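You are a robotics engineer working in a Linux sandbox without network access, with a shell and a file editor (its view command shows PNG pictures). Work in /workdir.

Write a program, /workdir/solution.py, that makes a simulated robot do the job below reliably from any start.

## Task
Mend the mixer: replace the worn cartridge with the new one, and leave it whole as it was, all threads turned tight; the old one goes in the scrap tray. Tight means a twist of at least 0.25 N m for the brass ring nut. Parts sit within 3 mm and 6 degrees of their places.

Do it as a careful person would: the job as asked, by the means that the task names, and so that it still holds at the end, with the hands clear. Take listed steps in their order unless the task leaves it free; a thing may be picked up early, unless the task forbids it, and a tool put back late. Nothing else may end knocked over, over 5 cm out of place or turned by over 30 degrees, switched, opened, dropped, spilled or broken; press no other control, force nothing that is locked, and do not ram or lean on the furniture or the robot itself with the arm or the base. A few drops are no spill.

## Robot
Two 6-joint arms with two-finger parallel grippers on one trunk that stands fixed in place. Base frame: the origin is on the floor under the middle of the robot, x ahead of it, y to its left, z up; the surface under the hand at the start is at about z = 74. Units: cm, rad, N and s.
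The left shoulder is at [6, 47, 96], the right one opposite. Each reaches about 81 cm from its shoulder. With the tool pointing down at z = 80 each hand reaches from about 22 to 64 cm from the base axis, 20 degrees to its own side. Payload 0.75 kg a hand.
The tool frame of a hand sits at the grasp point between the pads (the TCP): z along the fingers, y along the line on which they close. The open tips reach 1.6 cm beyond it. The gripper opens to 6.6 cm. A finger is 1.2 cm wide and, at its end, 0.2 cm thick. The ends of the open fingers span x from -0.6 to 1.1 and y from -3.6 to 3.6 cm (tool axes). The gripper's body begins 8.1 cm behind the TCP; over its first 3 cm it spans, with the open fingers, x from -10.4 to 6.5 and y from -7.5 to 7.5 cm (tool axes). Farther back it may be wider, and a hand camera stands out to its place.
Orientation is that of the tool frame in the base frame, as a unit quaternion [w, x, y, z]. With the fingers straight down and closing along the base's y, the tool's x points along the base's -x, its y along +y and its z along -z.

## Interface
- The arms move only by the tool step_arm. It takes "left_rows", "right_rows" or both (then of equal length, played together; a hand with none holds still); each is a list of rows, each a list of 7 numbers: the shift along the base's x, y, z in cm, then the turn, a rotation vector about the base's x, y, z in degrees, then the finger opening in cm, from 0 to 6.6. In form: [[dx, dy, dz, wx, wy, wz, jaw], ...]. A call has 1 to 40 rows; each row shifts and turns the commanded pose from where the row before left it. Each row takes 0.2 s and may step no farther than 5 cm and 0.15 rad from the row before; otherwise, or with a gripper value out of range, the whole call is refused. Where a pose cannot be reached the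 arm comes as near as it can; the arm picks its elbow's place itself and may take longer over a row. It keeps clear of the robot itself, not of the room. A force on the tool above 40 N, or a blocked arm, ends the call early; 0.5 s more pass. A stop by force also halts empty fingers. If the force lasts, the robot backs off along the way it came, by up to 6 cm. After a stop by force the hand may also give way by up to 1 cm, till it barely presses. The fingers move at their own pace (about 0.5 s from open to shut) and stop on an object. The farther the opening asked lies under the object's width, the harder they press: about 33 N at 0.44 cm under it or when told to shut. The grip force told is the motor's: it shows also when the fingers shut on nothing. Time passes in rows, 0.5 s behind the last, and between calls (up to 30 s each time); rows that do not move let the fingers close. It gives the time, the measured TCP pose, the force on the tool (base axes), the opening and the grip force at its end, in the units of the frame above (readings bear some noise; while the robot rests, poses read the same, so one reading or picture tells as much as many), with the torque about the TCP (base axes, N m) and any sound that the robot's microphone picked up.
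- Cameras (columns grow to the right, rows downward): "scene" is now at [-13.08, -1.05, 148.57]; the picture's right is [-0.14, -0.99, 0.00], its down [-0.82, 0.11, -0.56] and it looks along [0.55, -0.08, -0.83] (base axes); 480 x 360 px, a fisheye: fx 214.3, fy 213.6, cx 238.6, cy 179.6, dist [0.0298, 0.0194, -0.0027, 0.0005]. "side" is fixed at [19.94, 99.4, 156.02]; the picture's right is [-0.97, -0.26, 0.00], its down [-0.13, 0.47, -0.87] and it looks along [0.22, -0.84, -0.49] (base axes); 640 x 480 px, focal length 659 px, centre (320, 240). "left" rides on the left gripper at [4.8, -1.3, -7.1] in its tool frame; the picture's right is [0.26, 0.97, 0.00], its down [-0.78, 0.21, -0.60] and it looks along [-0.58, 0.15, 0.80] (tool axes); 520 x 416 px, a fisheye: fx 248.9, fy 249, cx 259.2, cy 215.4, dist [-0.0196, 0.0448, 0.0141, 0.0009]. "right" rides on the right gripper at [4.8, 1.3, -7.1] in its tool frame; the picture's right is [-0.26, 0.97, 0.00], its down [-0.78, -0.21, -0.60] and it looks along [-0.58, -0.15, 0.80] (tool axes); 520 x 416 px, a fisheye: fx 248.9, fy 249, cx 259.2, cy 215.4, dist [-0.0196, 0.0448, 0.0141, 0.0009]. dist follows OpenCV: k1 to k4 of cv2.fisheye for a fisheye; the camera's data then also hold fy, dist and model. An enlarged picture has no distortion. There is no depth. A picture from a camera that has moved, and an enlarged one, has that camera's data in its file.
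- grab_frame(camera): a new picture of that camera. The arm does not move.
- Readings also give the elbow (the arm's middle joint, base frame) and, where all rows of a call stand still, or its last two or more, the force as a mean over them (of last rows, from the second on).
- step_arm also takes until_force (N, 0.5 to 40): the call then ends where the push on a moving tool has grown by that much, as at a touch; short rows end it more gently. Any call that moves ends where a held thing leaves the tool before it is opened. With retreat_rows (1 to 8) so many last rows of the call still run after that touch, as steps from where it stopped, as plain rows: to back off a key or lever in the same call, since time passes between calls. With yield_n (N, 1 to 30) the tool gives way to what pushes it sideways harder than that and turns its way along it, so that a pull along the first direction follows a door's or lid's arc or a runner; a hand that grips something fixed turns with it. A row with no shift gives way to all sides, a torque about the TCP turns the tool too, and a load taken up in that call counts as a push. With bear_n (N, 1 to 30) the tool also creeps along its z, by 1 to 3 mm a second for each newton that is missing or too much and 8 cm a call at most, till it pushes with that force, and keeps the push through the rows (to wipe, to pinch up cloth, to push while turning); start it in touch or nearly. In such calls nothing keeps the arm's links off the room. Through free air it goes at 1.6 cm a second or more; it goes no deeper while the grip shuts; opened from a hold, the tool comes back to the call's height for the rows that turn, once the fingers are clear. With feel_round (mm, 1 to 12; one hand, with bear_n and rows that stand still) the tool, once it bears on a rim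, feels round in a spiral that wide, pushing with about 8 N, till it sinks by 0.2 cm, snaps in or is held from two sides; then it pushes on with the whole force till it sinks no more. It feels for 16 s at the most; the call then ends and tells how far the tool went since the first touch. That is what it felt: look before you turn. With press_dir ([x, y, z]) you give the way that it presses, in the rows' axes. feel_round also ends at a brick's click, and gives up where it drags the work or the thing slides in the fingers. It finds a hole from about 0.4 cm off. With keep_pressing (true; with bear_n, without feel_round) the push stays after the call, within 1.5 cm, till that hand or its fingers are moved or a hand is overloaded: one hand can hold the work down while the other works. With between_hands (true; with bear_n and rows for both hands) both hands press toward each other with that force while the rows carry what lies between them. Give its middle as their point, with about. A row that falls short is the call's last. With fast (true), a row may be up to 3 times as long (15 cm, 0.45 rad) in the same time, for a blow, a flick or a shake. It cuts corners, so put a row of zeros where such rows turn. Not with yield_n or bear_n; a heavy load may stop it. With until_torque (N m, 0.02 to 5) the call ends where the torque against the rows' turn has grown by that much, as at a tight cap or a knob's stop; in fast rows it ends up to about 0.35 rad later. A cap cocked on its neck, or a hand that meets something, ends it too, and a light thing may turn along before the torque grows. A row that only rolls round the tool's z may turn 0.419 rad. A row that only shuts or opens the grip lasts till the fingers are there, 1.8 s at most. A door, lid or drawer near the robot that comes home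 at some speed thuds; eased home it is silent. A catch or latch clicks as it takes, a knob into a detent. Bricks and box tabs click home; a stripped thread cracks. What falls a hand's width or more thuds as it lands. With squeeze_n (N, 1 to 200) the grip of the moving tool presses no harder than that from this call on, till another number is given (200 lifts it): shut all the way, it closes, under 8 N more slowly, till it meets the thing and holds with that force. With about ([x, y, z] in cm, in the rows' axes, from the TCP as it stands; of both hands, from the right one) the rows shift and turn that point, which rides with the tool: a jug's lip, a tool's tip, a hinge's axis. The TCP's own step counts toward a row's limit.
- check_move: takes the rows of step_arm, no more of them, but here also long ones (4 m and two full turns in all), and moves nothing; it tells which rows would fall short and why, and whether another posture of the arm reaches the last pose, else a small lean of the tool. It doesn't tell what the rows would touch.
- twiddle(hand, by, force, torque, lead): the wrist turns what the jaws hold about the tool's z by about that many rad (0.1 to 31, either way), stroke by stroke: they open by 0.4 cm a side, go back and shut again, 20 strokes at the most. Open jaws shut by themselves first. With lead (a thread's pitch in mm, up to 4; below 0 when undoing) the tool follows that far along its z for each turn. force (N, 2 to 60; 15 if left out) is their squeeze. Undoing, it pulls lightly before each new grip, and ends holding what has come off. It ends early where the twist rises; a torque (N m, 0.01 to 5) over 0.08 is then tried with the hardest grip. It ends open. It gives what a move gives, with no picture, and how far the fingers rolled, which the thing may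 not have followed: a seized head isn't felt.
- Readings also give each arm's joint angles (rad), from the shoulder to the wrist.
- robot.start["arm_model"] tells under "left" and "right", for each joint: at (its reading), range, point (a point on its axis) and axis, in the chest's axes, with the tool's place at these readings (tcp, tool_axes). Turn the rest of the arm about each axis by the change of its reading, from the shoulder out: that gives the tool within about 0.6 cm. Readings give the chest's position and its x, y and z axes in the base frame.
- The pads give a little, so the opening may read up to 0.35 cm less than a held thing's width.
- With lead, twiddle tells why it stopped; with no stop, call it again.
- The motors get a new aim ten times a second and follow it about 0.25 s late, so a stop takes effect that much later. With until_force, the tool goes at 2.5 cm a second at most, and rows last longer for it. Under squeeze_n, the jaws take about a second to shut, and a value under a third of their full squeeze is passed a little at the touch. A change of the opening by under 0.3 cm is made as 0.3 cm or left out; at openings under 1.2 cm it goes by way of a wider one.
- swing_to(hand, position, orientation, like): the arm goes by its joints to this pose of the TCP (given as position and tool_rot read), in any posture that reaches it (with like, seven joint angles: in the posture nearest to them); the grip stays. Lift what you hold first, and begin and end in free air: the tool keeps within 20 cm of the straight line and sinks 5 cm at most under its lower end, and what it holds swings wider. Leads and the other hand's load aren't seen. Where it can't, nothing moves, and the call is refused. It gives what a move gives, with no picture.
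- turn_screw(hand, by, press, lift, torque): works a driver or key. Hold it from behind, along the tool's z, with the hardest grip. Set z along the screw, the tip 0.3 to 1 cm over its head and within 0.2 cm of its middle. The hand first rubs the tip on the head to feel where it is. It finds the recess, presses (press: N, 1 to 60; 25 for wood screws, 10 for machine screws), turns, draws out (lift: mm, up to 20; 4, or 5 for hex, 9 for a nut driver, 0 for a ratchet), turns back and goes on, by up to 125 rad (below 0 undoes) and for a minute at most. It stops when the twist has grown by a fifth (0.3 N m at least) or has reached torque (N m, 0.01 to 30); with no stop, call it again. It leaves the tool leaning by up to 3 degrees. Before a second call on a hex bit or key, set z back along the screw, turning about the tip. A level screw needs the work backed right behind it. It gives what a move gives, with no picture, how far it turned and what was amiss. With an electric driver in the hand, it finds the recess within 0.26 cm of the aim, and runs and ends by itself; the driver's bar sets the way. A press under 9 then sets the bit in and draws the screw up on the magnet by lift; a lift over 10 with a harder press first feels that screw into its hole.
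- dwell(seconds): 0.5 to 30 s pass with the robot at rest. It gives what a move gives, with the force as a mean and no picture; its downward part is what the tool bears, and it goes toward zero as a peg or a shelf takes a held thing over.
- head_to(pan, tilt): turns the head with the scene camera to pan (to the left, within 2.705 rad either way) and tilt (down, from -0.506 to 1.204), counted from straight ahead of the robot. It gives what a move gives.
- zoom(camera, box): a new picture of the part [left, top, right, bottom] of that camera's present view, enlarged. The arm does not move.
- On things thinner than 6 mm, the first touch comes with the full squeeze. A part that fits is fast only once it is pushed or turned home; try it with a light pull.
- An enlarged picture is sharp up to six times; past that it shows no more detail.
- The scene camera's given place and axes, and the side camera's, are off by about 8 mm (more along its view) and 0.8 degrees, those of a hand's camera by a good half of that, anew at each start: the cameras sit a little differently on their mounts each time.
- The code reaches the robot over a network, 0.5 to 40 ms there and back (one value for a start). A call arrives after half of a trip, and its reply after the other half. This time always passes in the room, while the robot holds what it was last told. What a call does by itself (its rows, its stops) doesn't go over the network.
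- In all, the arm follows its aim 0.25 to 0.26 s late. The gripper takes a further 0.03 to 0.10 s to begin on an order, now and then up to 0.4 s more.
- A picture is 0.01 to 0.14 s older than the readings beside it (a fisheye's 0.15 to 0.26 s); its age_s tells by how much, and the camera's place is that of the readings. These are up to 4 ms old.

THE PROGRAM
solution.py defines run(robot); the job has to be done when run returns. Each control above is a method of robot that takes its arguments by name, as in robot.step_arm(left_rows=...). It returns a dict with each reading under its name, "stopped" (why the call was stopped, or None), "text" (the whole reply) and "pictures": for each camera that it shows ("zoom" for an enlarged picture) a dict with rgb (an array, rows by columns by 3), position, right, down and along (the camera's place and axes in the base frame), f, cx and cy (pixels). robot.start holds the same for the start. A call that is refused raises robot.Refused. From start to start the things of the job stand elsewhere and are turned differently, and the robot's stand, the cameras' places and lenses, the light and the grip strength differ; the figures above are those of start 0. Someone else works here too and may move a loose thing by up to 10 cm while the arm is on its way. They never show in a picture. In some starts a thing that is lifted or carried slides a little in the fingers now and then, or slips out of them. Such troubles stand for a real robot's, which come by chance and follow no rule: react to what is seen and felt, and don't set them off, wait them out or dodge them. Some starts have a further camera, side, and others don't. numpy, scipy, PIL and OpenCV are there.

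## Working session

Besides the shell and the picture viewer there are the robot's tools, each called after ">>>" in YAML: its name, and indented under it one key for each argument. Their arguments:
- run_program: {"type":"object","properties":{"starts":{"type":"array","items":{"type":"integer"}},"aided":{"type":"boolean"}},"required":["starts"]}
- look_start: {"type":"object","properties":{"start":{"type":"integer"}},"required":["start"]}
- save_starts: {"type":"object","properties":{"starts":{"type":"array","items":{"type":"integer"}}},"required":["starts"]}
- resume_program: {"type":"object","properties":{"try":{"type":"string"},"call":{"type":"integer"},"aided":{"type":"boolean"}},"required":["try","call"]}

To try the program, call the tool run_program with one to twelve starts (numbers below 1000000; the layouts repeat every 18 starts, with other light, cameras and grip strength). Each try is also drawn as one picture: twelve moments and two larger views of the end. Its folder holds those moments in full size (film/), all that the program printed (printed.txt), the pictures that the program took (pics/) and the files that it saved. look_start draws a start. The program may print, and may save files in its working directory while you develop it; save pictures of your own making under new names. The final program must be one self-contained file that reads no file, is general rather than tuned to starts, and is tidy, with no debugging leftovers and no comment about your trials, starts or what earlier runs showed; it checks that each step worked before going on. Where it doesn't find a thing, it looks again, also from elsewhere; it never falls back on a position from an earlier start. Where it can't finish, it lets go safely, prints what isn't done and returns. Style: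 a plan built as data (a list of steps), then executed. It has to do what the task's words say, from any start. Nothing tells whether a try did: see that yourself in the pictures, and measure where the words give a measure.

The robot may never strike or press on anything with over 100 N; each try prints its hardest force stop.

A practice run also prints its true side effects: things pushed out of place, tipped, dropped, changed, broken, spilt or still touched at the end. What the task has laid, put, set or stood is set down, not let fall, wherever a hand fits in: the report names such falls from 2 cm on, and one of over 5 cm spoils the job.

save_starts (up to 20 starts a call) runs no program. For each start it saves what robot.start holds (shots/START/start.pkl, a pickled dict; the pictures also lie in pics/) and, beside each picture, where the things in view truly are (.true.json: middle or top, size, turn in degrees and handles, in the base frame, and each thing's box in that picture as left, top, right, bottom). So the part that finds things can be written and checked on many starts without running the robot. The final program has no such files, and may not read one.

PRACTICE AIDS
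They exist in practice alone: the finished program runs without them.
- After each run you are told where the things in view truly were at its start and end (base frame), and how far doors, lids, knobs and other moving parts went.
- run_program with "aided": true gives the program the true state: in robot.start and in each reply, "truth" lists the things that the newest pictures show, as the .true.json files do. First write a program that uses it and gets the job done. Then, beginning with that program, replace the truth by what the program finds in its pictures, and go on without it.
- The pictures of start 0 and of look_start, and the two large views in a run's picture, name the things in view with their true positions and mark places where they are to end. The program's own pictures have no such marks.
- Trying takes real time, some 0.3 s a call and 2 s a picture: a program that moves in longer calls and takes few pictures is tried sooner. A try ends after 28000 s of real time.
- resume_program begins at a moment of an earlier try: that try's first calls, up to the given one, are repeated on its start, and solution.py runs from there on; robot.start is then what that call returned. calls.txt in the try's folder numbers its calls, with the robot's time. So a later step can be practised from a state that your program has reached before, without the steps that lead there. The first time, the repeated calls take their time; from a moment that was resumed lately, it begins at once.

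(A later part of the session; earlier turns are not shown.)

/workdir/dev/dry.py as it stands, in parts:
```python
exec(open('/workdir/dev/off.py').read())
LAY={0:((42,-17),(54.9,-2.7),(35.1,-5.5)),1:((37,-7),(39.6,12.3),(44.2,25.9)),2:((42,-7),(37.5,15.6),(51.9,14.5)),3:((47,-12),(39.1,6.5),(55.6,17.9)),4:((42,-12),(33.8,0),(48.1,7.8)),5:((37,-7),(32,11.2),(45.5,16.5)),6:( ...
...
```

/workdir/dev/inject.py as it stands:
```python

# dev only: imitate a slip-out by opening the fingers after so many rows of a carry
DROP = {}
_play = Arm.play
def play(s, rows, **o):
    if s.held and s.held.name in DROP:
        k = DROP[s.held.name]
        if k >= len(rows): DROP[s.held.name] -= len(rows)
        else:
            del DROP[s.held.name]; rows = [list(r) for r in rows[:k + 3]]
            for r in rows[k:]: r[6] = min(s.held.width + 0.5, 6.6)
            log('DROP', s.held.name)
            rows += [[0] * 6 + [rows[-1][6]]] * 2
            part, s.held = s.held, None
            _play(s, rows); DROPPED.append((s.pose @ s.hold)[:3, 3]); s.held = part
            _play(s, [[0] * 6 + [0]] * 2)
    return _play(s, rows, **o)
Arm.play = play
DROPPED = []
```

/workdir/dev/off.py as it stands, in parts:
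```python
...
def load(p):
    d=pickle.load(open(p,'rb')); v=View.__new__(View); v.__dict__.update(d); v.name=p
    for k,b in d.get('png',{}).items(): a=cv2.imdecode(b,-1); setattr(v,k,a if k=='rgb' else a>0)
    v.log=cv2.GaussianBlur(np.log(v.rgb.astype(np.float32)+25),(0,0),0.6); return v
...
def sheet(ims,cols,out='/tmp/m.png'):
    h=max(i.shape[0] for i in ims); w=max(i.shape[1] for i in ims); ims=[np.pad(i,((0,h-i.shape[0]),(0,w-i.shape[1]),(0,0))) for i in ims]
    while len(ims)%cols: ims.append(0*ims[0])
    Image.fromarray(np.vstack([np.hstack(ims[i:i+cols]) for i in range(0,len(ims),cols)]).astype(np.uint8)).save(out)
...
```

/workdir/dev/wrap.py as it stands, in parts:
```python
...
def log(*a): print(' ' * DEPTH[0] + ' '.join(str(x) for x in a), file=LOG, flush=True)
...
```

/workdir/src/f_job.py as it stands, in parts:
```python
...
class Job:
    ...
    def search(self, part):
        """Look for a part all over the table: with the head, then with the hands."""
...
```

>>> run_program:
  starts: [126,128,129,132,134,135,137,138]
  aided: true

```text
start 126: the program ran to its end; ended at 547 s after 315 calls; force stops 0; side effects: mixer worn was dropped, not set down; picture: runs/040_start126/film.png
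truly, at the start (base frame, cm): new cartridge middle [54.9, -2.7, 77.4], turned 103.0 degrees; dome cover middle [42.0, -17.0, 87.2], turned -125.0 degrees; mixer lever middle [44.6, -18.8, 91.4], turned -125.0 degrees; scrap tray top [35.1, -5.5, 74.4], turned -173.0 degrees; scrap tray middle [35.1, -5.5, 75.2], turned -173.0 degrees; fork grid middle [63.5, -45.5, 75.3], turned 0.0 degrees
truly, at the end (base frame, cm): new cartridge middle [54.9, -2.7, 77.4], turned 103.0 degrees; brass ring nut middle [34.3, 3.9, 75.0], turned 103.0 degrees; dome cover middle [30.5, -27.1, 76.0], turned -110.0 degrees; mixer lever middle [58.5, -10.9, 75.3], turned 149.0 degrees; worn cartridge middle [34.0, -4.7, 75.9], turned 0.0 degrees; scrap tray top [34.4, -4.3, 74.4], turned -174.0 degrees; scrap tray middle [34.4, -4.3, 75.2], turned -174.0 degrees; dome nut middle [56.0, 52.0, 75.0], turned 90.0 degrees; tap leaflet middle [75.7, 4.4, 87.3], turned -104.0 degrees; ring burr middle [56.0, 59.5, 75.0], turned -90.0 degrees
lever row 9 from [-2.8 -1.9 18.7] to [10.  14.5  1.3] tilt 173
dome  row 14 from [-2.8 -2.  17.7] to [ 0.   0.  13.3] tilt 0
ring  row 16 from [-2.7 -1.8 18.6] to [ 0.   0.  13.6] tilt 0
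worn  row 19 from [-14.7   3.6   6.5] to [-13.6   5.5   1.9] tilt 90

start 128: the program ran to its end; ended at 540 s after 288 calls; force stops 0; side effects: mixer lever on the floor; mixer worn was dropped, not set down; picture: runs/040_start128/film.png
truly, at the start (base frame, cm): new cartridge middle [37.5, 15.6, 77.4], turned 39.0 degrees; dome cover middle [42.0, -7.0, 87.2], turned -125.0 degrees; mixer lever middle [44.6, -8.8, 91.4], turned -125.0 degrees; scrap tray top [51.9, 14.5, 74.4], turned 75.0 degrees; scrap tray middle [51.9, 14.5, 75.2], turned 75.0 degrees
truly, at the end (base frame, cm): new cartridge middle [37.5, 15.6, 77.4], turned 39.0 degrees; brass ring nut middle [32.9, 2.0, 75.0], turned 133.0 degrees; dome cover middle [30.2, -17.3, 76.0], turned -137.0 degrees; mixer lever middle [64.9, -68.0, 1.3], turned 91.0 degrees; worn cartridge middle [13.8, 12.3, 6.1], turned -166.0 degrees; scrap tray top [51.9, 14.5, 74.4], turned 75.0 degrees
lever row 11 from [-1.  -3.9 19.4] to [ 53.7 -36.8 -72.7] tilt 173
dome  row 8 from [ 0.2  0.8 14.3] to [ 0.   0.  13.3] tilt 0
ring  row 16 from [ 0.3  1.1 18.5] to [ 0.   0.  13.6] tilt 0
worn  row 18 from [-7.4 -2.2  9.1] to [-34.2  -0.4 -67.9] tilt 90

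start 129: the program ran to its end; ended at 665 s after 396 calls; force stops 0; side effects: none; picture: runs/040_start129/film.png
truly, at the start (base frame, cm): new cartridge middle [39.1, 6.5, 77.4], turned -81.0 degrees; dome cover middle [47.0, -12.0, 87.2], turned -125.0 degrees; mixer lever middle [49.6, -13.8, 91.4], turned -125.0 degrees; scrap tray top [55.6, 17.9, 74.4], turned 94.0 degrees; scrap tray middle [55.6, 17.9, 75.2], turned 94.0 degrees
truly, at the end (base frame, cm): new cartridge middle [39.1, 6.5, 77.4], turned -81.0 degrees; brass ring nut middle [34.0, -11.6, 75.0], turned -180.0 degrees; dome cover middle [40.6, -2.0, 76.0], turned -44.0 degrees; mixer lever middle [35.4, -26.3, 75.9], turned -150.0 degrees; worn cartridge middle [41.2, -24.8, 77.4], turned -162.0 degrees; scrap tray top [55.6, 17.9, 74.4], turned 94.0 degrees; fork grid middle [68.5, -40.5, 75.3], turned 0.0 degrees; fork grid middle [68.5, -53.0, 75.3], turned 0.0 degrees
lever row 7 from [-0.6 -0.1 18.2] to [ 3.1 -0.1 17.5] tilt 0
dome  row 12 from [-0.5 -0.  16.2] to [ 0.   0.  13.3] tilt 0
ring  row 8 from [-0.5 -0.1 15.7] to [ 0.   0.  13.6] tilt 0
worn  row 12 from [-0.4 -0.1 14.7] to [ 0.   0.  13.6] tilt 0

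start 132: the program ran to its end; ended at 480 s after 277 calls; force stops 0; side effects: mixer nut on the floor; mixer worn was dropped, not set down; picture: runs/040_start132/film.png
truly, at the start (base frame, cm): new cartridge middle [56.8, -3.6, 77.4], turned 146.0 degrees; dome cover middle [47.0, -22.0, 87.2], turned -125.0 degrees; mixer lever middle [49.6, -23.8, 91.4], turned -125.0 degrees; scrap tray top [45.5, 9.1, 74.4], turned -83.0 degrees; scrap tray middle [45.5, 9.1, 75.2], turned -83.0 degrees
truly, at the end (base frame, cm): new cartridge middle [56.8, -3.6, 77.4], turned 146.0 degrees; dome cover middle [38.2, -9.3, 76.0], turned -44.0 degrees; mixer lever middle [35.8, -36.7, 75.9], turned -150.0 degrees; worn cartridge middle [39.7, -14.3, 75.5], turned -29.0 degrees; scrap tray top [45.5, 9.1, 74.4], turned -83.0 degrees; scrap tray middle [45.5, 9.1, 75.2], turned -83.0 degrees; tap leaflet middle [72.6, -4.2, 87.3], turned -88.0 degrees
lever row 7 from [-1.6 -0.  18.4] to [ 3.2 -0.1 17.5] tilt 0
dome  row 18 from [-1.7 -0.  18.7] to [ 0.   0.  13.3] tilt 0
ring  row 20 from [-7.6  4.  15.8] to [-141.1  164.7  -71.7] tilt 90
worn  row 19 from [-9.4  4.3 10.1] to [-10.4   2.1   1.5] tilt 90

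start 134: the program ran to its end; ended at 198 s after 115 calls; force stops 0; side effects: mixer lever on the floor; mixer cover is still touched; picture: runs/040_start134/film.png
truly, at the start (base frame, cm): new cartridge middle [52.0, 5.7, 77.4], turned -135.0 degrees; dome cover middle [42.0, -12.0, 87.2], turned -125.0 degrees; mixer lever middle [44.6, -13.8, 91.4], turned -125.0 degrees; scrap tray top [39.8, 26.1, 74.4], turned -90.0 degrees; scrap tray middle [39.8, 26.1, 75.2], turned -90.0 degrees
truly, at the end (base frame, cm): new cartridge middle [52.0, 5.7, 77.4], turned -135.0 degrees; brass ring nut middle [42.0, -12.0, 87.2], turned -125.0 degrees; dome cover middle [30.4, -22.6, 78.7], turned -132.0 degrees; mixer lever middle [65.2, -223.9, 1.6], turned -82.0 degrees; scrap tray top [39.8, 26.1, 74.4], turned -90.0 degrees; scrap tray middle [39.8, 26.1, 75.2], turned -90.0 degrees; fork grid middle [63.5, -40.5, 75.3], turned 0.0 degrees; dome nut middle [56.0, 57.0, 75.0], turned 90.0 degrees
lever row 14 from [ -3.5 -10.5  13.6] to [ 140.5 -160.3  -72.4] tilt 90
dome  row 19 from [-2.5 -5.5 18.2] to [ 0.   0.  13.3] tilt 0
the dome cover is not seen in the hand as it should be

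start 135: the program ran to its end; ended at 434 s after 248 calls; force stops 0; side effects: mixer lever on the floor; mixer worn is still touched; picture: runs/040_start135/film.png
truly, at the start (base frame, cm): new cartridge middle [47.6, -2.9, 77.4], turned 107.0 degrees; dome cover middle [47.0, -17.0, 87.2], turned -125.0 degrees; mixer lever middle [49.6, -18.8, 91.4], turned -125.0 degrees; scrap tray top [51.5, 9.3, 74.4], turned -88.0 degrees; scrap tray middle [51.5, 9.3, 75.2], turned -88.0 degrees
truly, at the end (base frame, cm): new cartridge middle [47.6, -2.9, 77.4], turned 107.0 degrees; brass ring nut middle [41.6, -10.4, 75.0], turned 34.0 degrees; dome cover middle [35.6, -27.4, 76.0], turned -114.0 degrees; mixer lever middle [11.7, -69.4, 1.3], turned -59.0 degrees; worn cartridge middle [47.0, -17.0, 88.2], turned -139.0 degrees; scrap tray top [51.5, 9.3, 74.4], turned -88.0 degrees; scrap tray middle [51.5, 9.3, 75.2], turned -88.0 degrees; tap leaflet middle [69.3, 9.6, 87.3], turned -91.0 degrees; fork grid middle [68.5, -45.5, 75.3], turned 0.0 degrees
lever row 15 from [-0.9 -9.4 12.8] to [  1.1 -63.2 -72.7] tilt 173
dome  row 16 from [ 1.3  0.3 18.5] to [ 0.   0.  13.3] tilt 0
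ring  row 20 from [-7.2  2.8 13. ] to [-8.2  2.3  1. ] tilt 0
worn  row 12 from [ 1.3  0.2 14.9] to [ 0.   0.  14.2] tilt 0
the fingers did not close on the worn cartridge

start 137: the program ran to its end; ended at 480 s after 274 calls; force stops 0; side effects: mixer worn on the floor; mixer lever on the floor; mixer worn was dropped, not set down; picture: runs/040_start137/film.png
truly, at the start (base frame, cm): new cartridge middle [27.2, 0.8, 77.4], turned -165.0 degrees; dome cover middle [37.0, -12.0, 87.2], turned -125.0 degrees; mixer lever middle [39.6, -13.8, 91.4], turned -125.0 degrees; scrap tray top [38.4, 26.7, 74.4], turned -80.0 degrees; scrap tray middle [38.4, 26.7, 75.2], turned -80.0 degrees; tap leaflet middle [61.6, 10.3, 87.3], turned -75.0 degrees
truly, at the end (base frame, cm): new cartridge middle [27.2, 0.8, 77.4], turned -165.0 degrees; brass ring nut middle [37.0, 1.7, 75.0], turned 110.0 degrees; dome cover middle [26.8, -24.0, 76.0], turned -121.0 degrees; mixer lever middle [41.5, -46.6, 1.9], turned 161.0 degrees; worn cartridge middle [28.6, -117.9, 1.5], turned -55.0 degrees; scrap tray top [38.4, 26.7, 74.4], turned -80.0 degrees; scrap tray middle [38.4, 26.7, 75.2], turned -80.0 degrees; dome nut middle [51.0, 57.0, 75.0], turned 90.0 degrees; fork grid middle [58.5, -40.5, 75.3], turned 0.0 degrees; ring burr middle [51.0, 64.5, 75.0], turned -90.0 degrees; fork grid middle [58.5, -53.0, 75.3], turned 0.0 degrees
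lever row 21 from [ -2.1 -10.8   9. ] to [ 23.5 -25.8 -72.1] tilt 0
dome  row 10 from [-0.8  0.1 15.9] to [ 0.1 -0.1 13.7] tilt 6
ring  row 16 from [-0.8  0.1 18.7] to [ 0.   0.  13.6] tilt 0
worn  row 15 from [-5.5  3.3 14.6] to [ 53.9 -91.6 -72.5] tilt 90

start 138: the program ran to its end; ended at 169 s after 97 calls; force stops 0; side effects: mixer lever on the floor; picture: runs/040_start138/film.png
truly, at the start (base frame, cm): new cartridge middle [49.9, -7.1, 77.4], turned 0.0 degrees; dome cover middle [42.0, -22.0, 87.2], turned -125.0 degrees; mixer lever middle [44.6, -23.8, 91.4], turned -125.0 degrees; scrap tray top [35.3, 11.3, 74.4], turned -78.0 degrees; scrap tray middle [35.3, 11.3, 75.2], turned -78.0 degrees
truly, at the end (base frame, cm): new cartridge middle [49.9, -7.1, 77.4], turned 0.0 degrees; brass ring nut middle [42.0, -22.0, 87.2], turned -125.0 degrees; dome cover middle [41.3, -22.1, 89.4], turned -122.0 degrees; mixer lever middle [-25.9, -72.2, 1.6], turned 40.0 degrees; worn cartridge middle [42.0, -22.0, 87.6], turned -125.0 degrees; scrap tray top [35.3, 11.3, 74.4], turned -78.0 degrees; tap leaflet middle [71.8, -5.1, 87.3], turned -80.0 degrees; scrap tray middle [35.3, 11.3, 75.2], turned -78.0 degrees; fork grid middle [63.5, -50.5, 75.3], turned 0.0 degrees; dome nut middle [56.0, 47.0, 75.0], turned 90.0 degrees; ring burr middle [56.0, 54.5, 75.0], turned -90.0 degrees
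lever row 11 from [-0.9 -4.9 19.2] to [-26.8 -80.1 -72.4] tilt 90
dome  row 14 from [ 0.3 -0.3 17.7] to [-0.5 -0.5 15.4] tilt 20
the mixer does not look as it should
```

```bash
cd /workdir
tail -32 runs/040_start134/log.txt | grep -v 'dwel' | cut -c1-190 | grep -v '#[0-9]* r'; python3 - <<'E'
exec(open('/workdir/dev/off.py').read())
import re
def last(run,n): return sorted(int(re.search(r'v(\d+)',f).group(1)) for f in glob.glob(f'runs/{run}/v*.jpg'))[-n:]
ims=[cv2.resize(np.array(Image.open(f'runs/040_start134/v{n}.jpg')),(330,330)) for n in last('040_start134',2)]
for run,name in (('040_start126','mixer lever'),('040_start126','worn cartridge'),('040_start132','worn cartridge'),('040_start138','dome cover')):
    L=open(f'runs/{run}/log.txt').read(); ds=[int(re.search(r'#(\d+)',L[m.end():]).group(1)) for m in re.finditer('DROP '+name.replace('mixer ',''),L)]
    ns=[n for n in last(run,999) if n>ds[0]][4:9]; print(run,name,ns)
    ims+=[cv2.resize(np.clip(load(f'runs/{run}/v{n}.pkl').rgb*1.4,0,255).astype(np.uint8),(330,330)) for n in (ns[0],ns[2],ns[4])][:3 if 'dome' not in name else 3]
sheet(ims[:2]+ims[-1:]+ims[2:-3],4)
E
```

```text
     fit v98 mixer_shape n270 sc146 sh0.54 d[-0.03 -0.04  0.06] [-0.2 -0.  -0.2]
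     = place True err [ 1.7 -0.2  0.1 -2.4 -3.1  5.8] [-1.53 -1.42 -0.17] tool [ 40.47 -11.79  92.54] z[-0.3  0.2] yaw 45.8
   > settle right [ 40.57 -11.7   90.4 ] z[0. 0.] yaw -135.0 within=0.08 @98
    = miss [0.01 0.02 0.12] 0.25
   > sight_mixer  right @102
     fit v106 mixer_shape n247 sc129 sh0.52 d[ 0.01  0.03 -0.03] [-0.1  0.1 -0. ]
     = place True err [ 1.8 -0.3  0.3 -2.4 -3.3  5.9] [-1.51 -1.42 -0.11] tool [ 40.51 -11.73  90.42] z[0.  0.3] yaw 45.1
    = z 87.49 strain 0.09
 > rise  right 7.70 pace=0.50 @108
> set_aside  right @109
 > set_down  right [ 28.79 -22.28  74.  ] z[0. 0.] yaw -45.0 @109
  > travel  right [ 29.01 -22.18  79.4 ] z[-0.2 -0.2] yaw -144.2 @109
   fit v114 dome cover n96 sc22 sh0.24 d[-0.18 -0.18 -0.18] [ 0.4  0.9 -0. ]
   fit v115 dome cover n97 sc18 sh0.19 d[-0.02 -0.02  0.06] [0.6 0.9 0. ]
   !! the dome cover is not seen in the hand as it should be
==== end @115 t=198.2
040_start126 mixer lever [75, 79, 80, 84, 85]
040_start126 worn cartridge [305, 309, 310, 314, 315]
040_start132 worn cartridge [266, 271, 272, 276, 277]
040_start138 dome cover [84, 88, 89, 92, 93]
```

View /tmp/m.png

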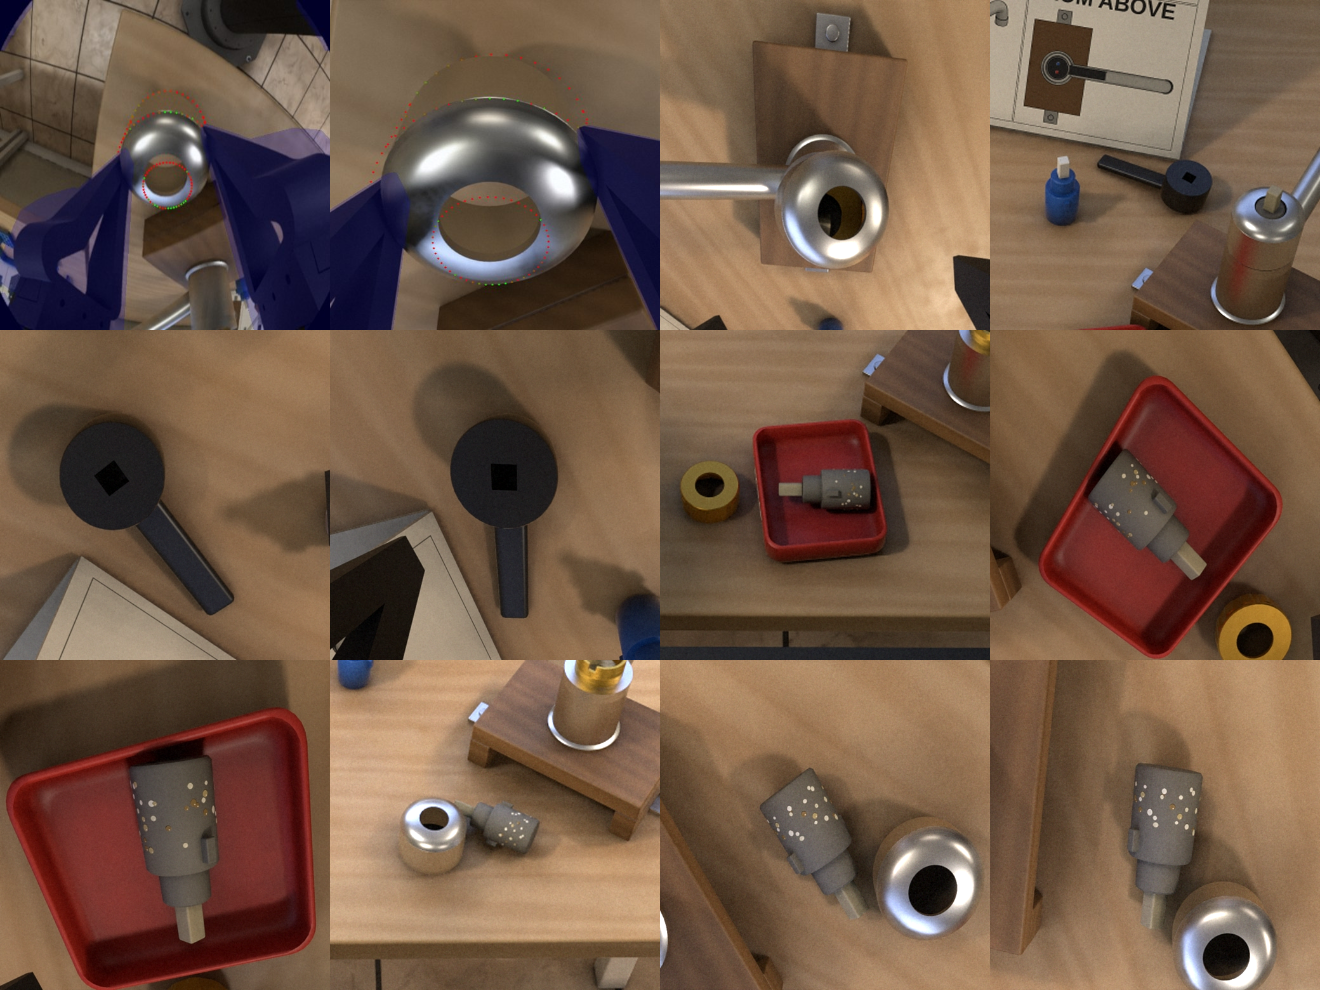

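```bash
cd /workdir; ls; wc -l src/*.py dev/*; cat build.sh
```

```text
__pycache__
build.sh
dev
mont.py
pics
runs
shots
solution.py
src
start0
   130 src/a_math.py
   249 src/b_vision.py
   175 src/c_shapes.py
   119 src/cc_find.py
   353 src/d_arm.py
   153 src/e_bench.py
   459 src/f_job.py
     0 dev/G.json
     0 dev/G2.json
    63 dev/aid.py
    26 dev/b2.py
    23 dev/b3.py
    17 dev/b4.py
    74 dev/ba.py
    42 dev/ba1.py
    47 dev/ba_m.py
    26 dev/ba_m2.py
    16 dev/bias.py
     9 dev/borders.pkl
    24 dev/cal1.py
    27 dev/cal2.py
    10 dev/cal3.py
    37 dev/drop.py
    65 dev/dry.py
    27 dev/e1.py
    32 dev/e2.py
    19 dev/e3.py
    22 dev/e4.py
    18 dev/e5.py
     9 dev/e6.py
     8 dev/e7.py
    10 dev/e8.py
    26 dev/fing1.py
    32 dev/fing2.py
    14 dev/fing3.py
    14 dev/fr1.py
    13 dev/fr2.py
    43 dev/geo1.py
    28 dev/geo2.py
    19 dev/inject.py
    19 dev/kin.py
    10 dev/lg.py
    54 dev/lib0.py
     1 dev/lt.sh
    18 dev/off.py
    15 dev/ortho.py
    16 dev/plot.py
    12 dev/plotrec.py
    13 dev/s.sh
    10 dev/s1.py
    22 dev/shares.py
    16 dev/slides.py
   124 dev/track.py
    57 dev/vis0.py
   127 dev/wrap.py
    31 dev/x0.py
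  3023 total
#!/bin/bash
cd /workdir; cat src/*.py "$@" > solution.py; python3 -m py_compile solution.py
```

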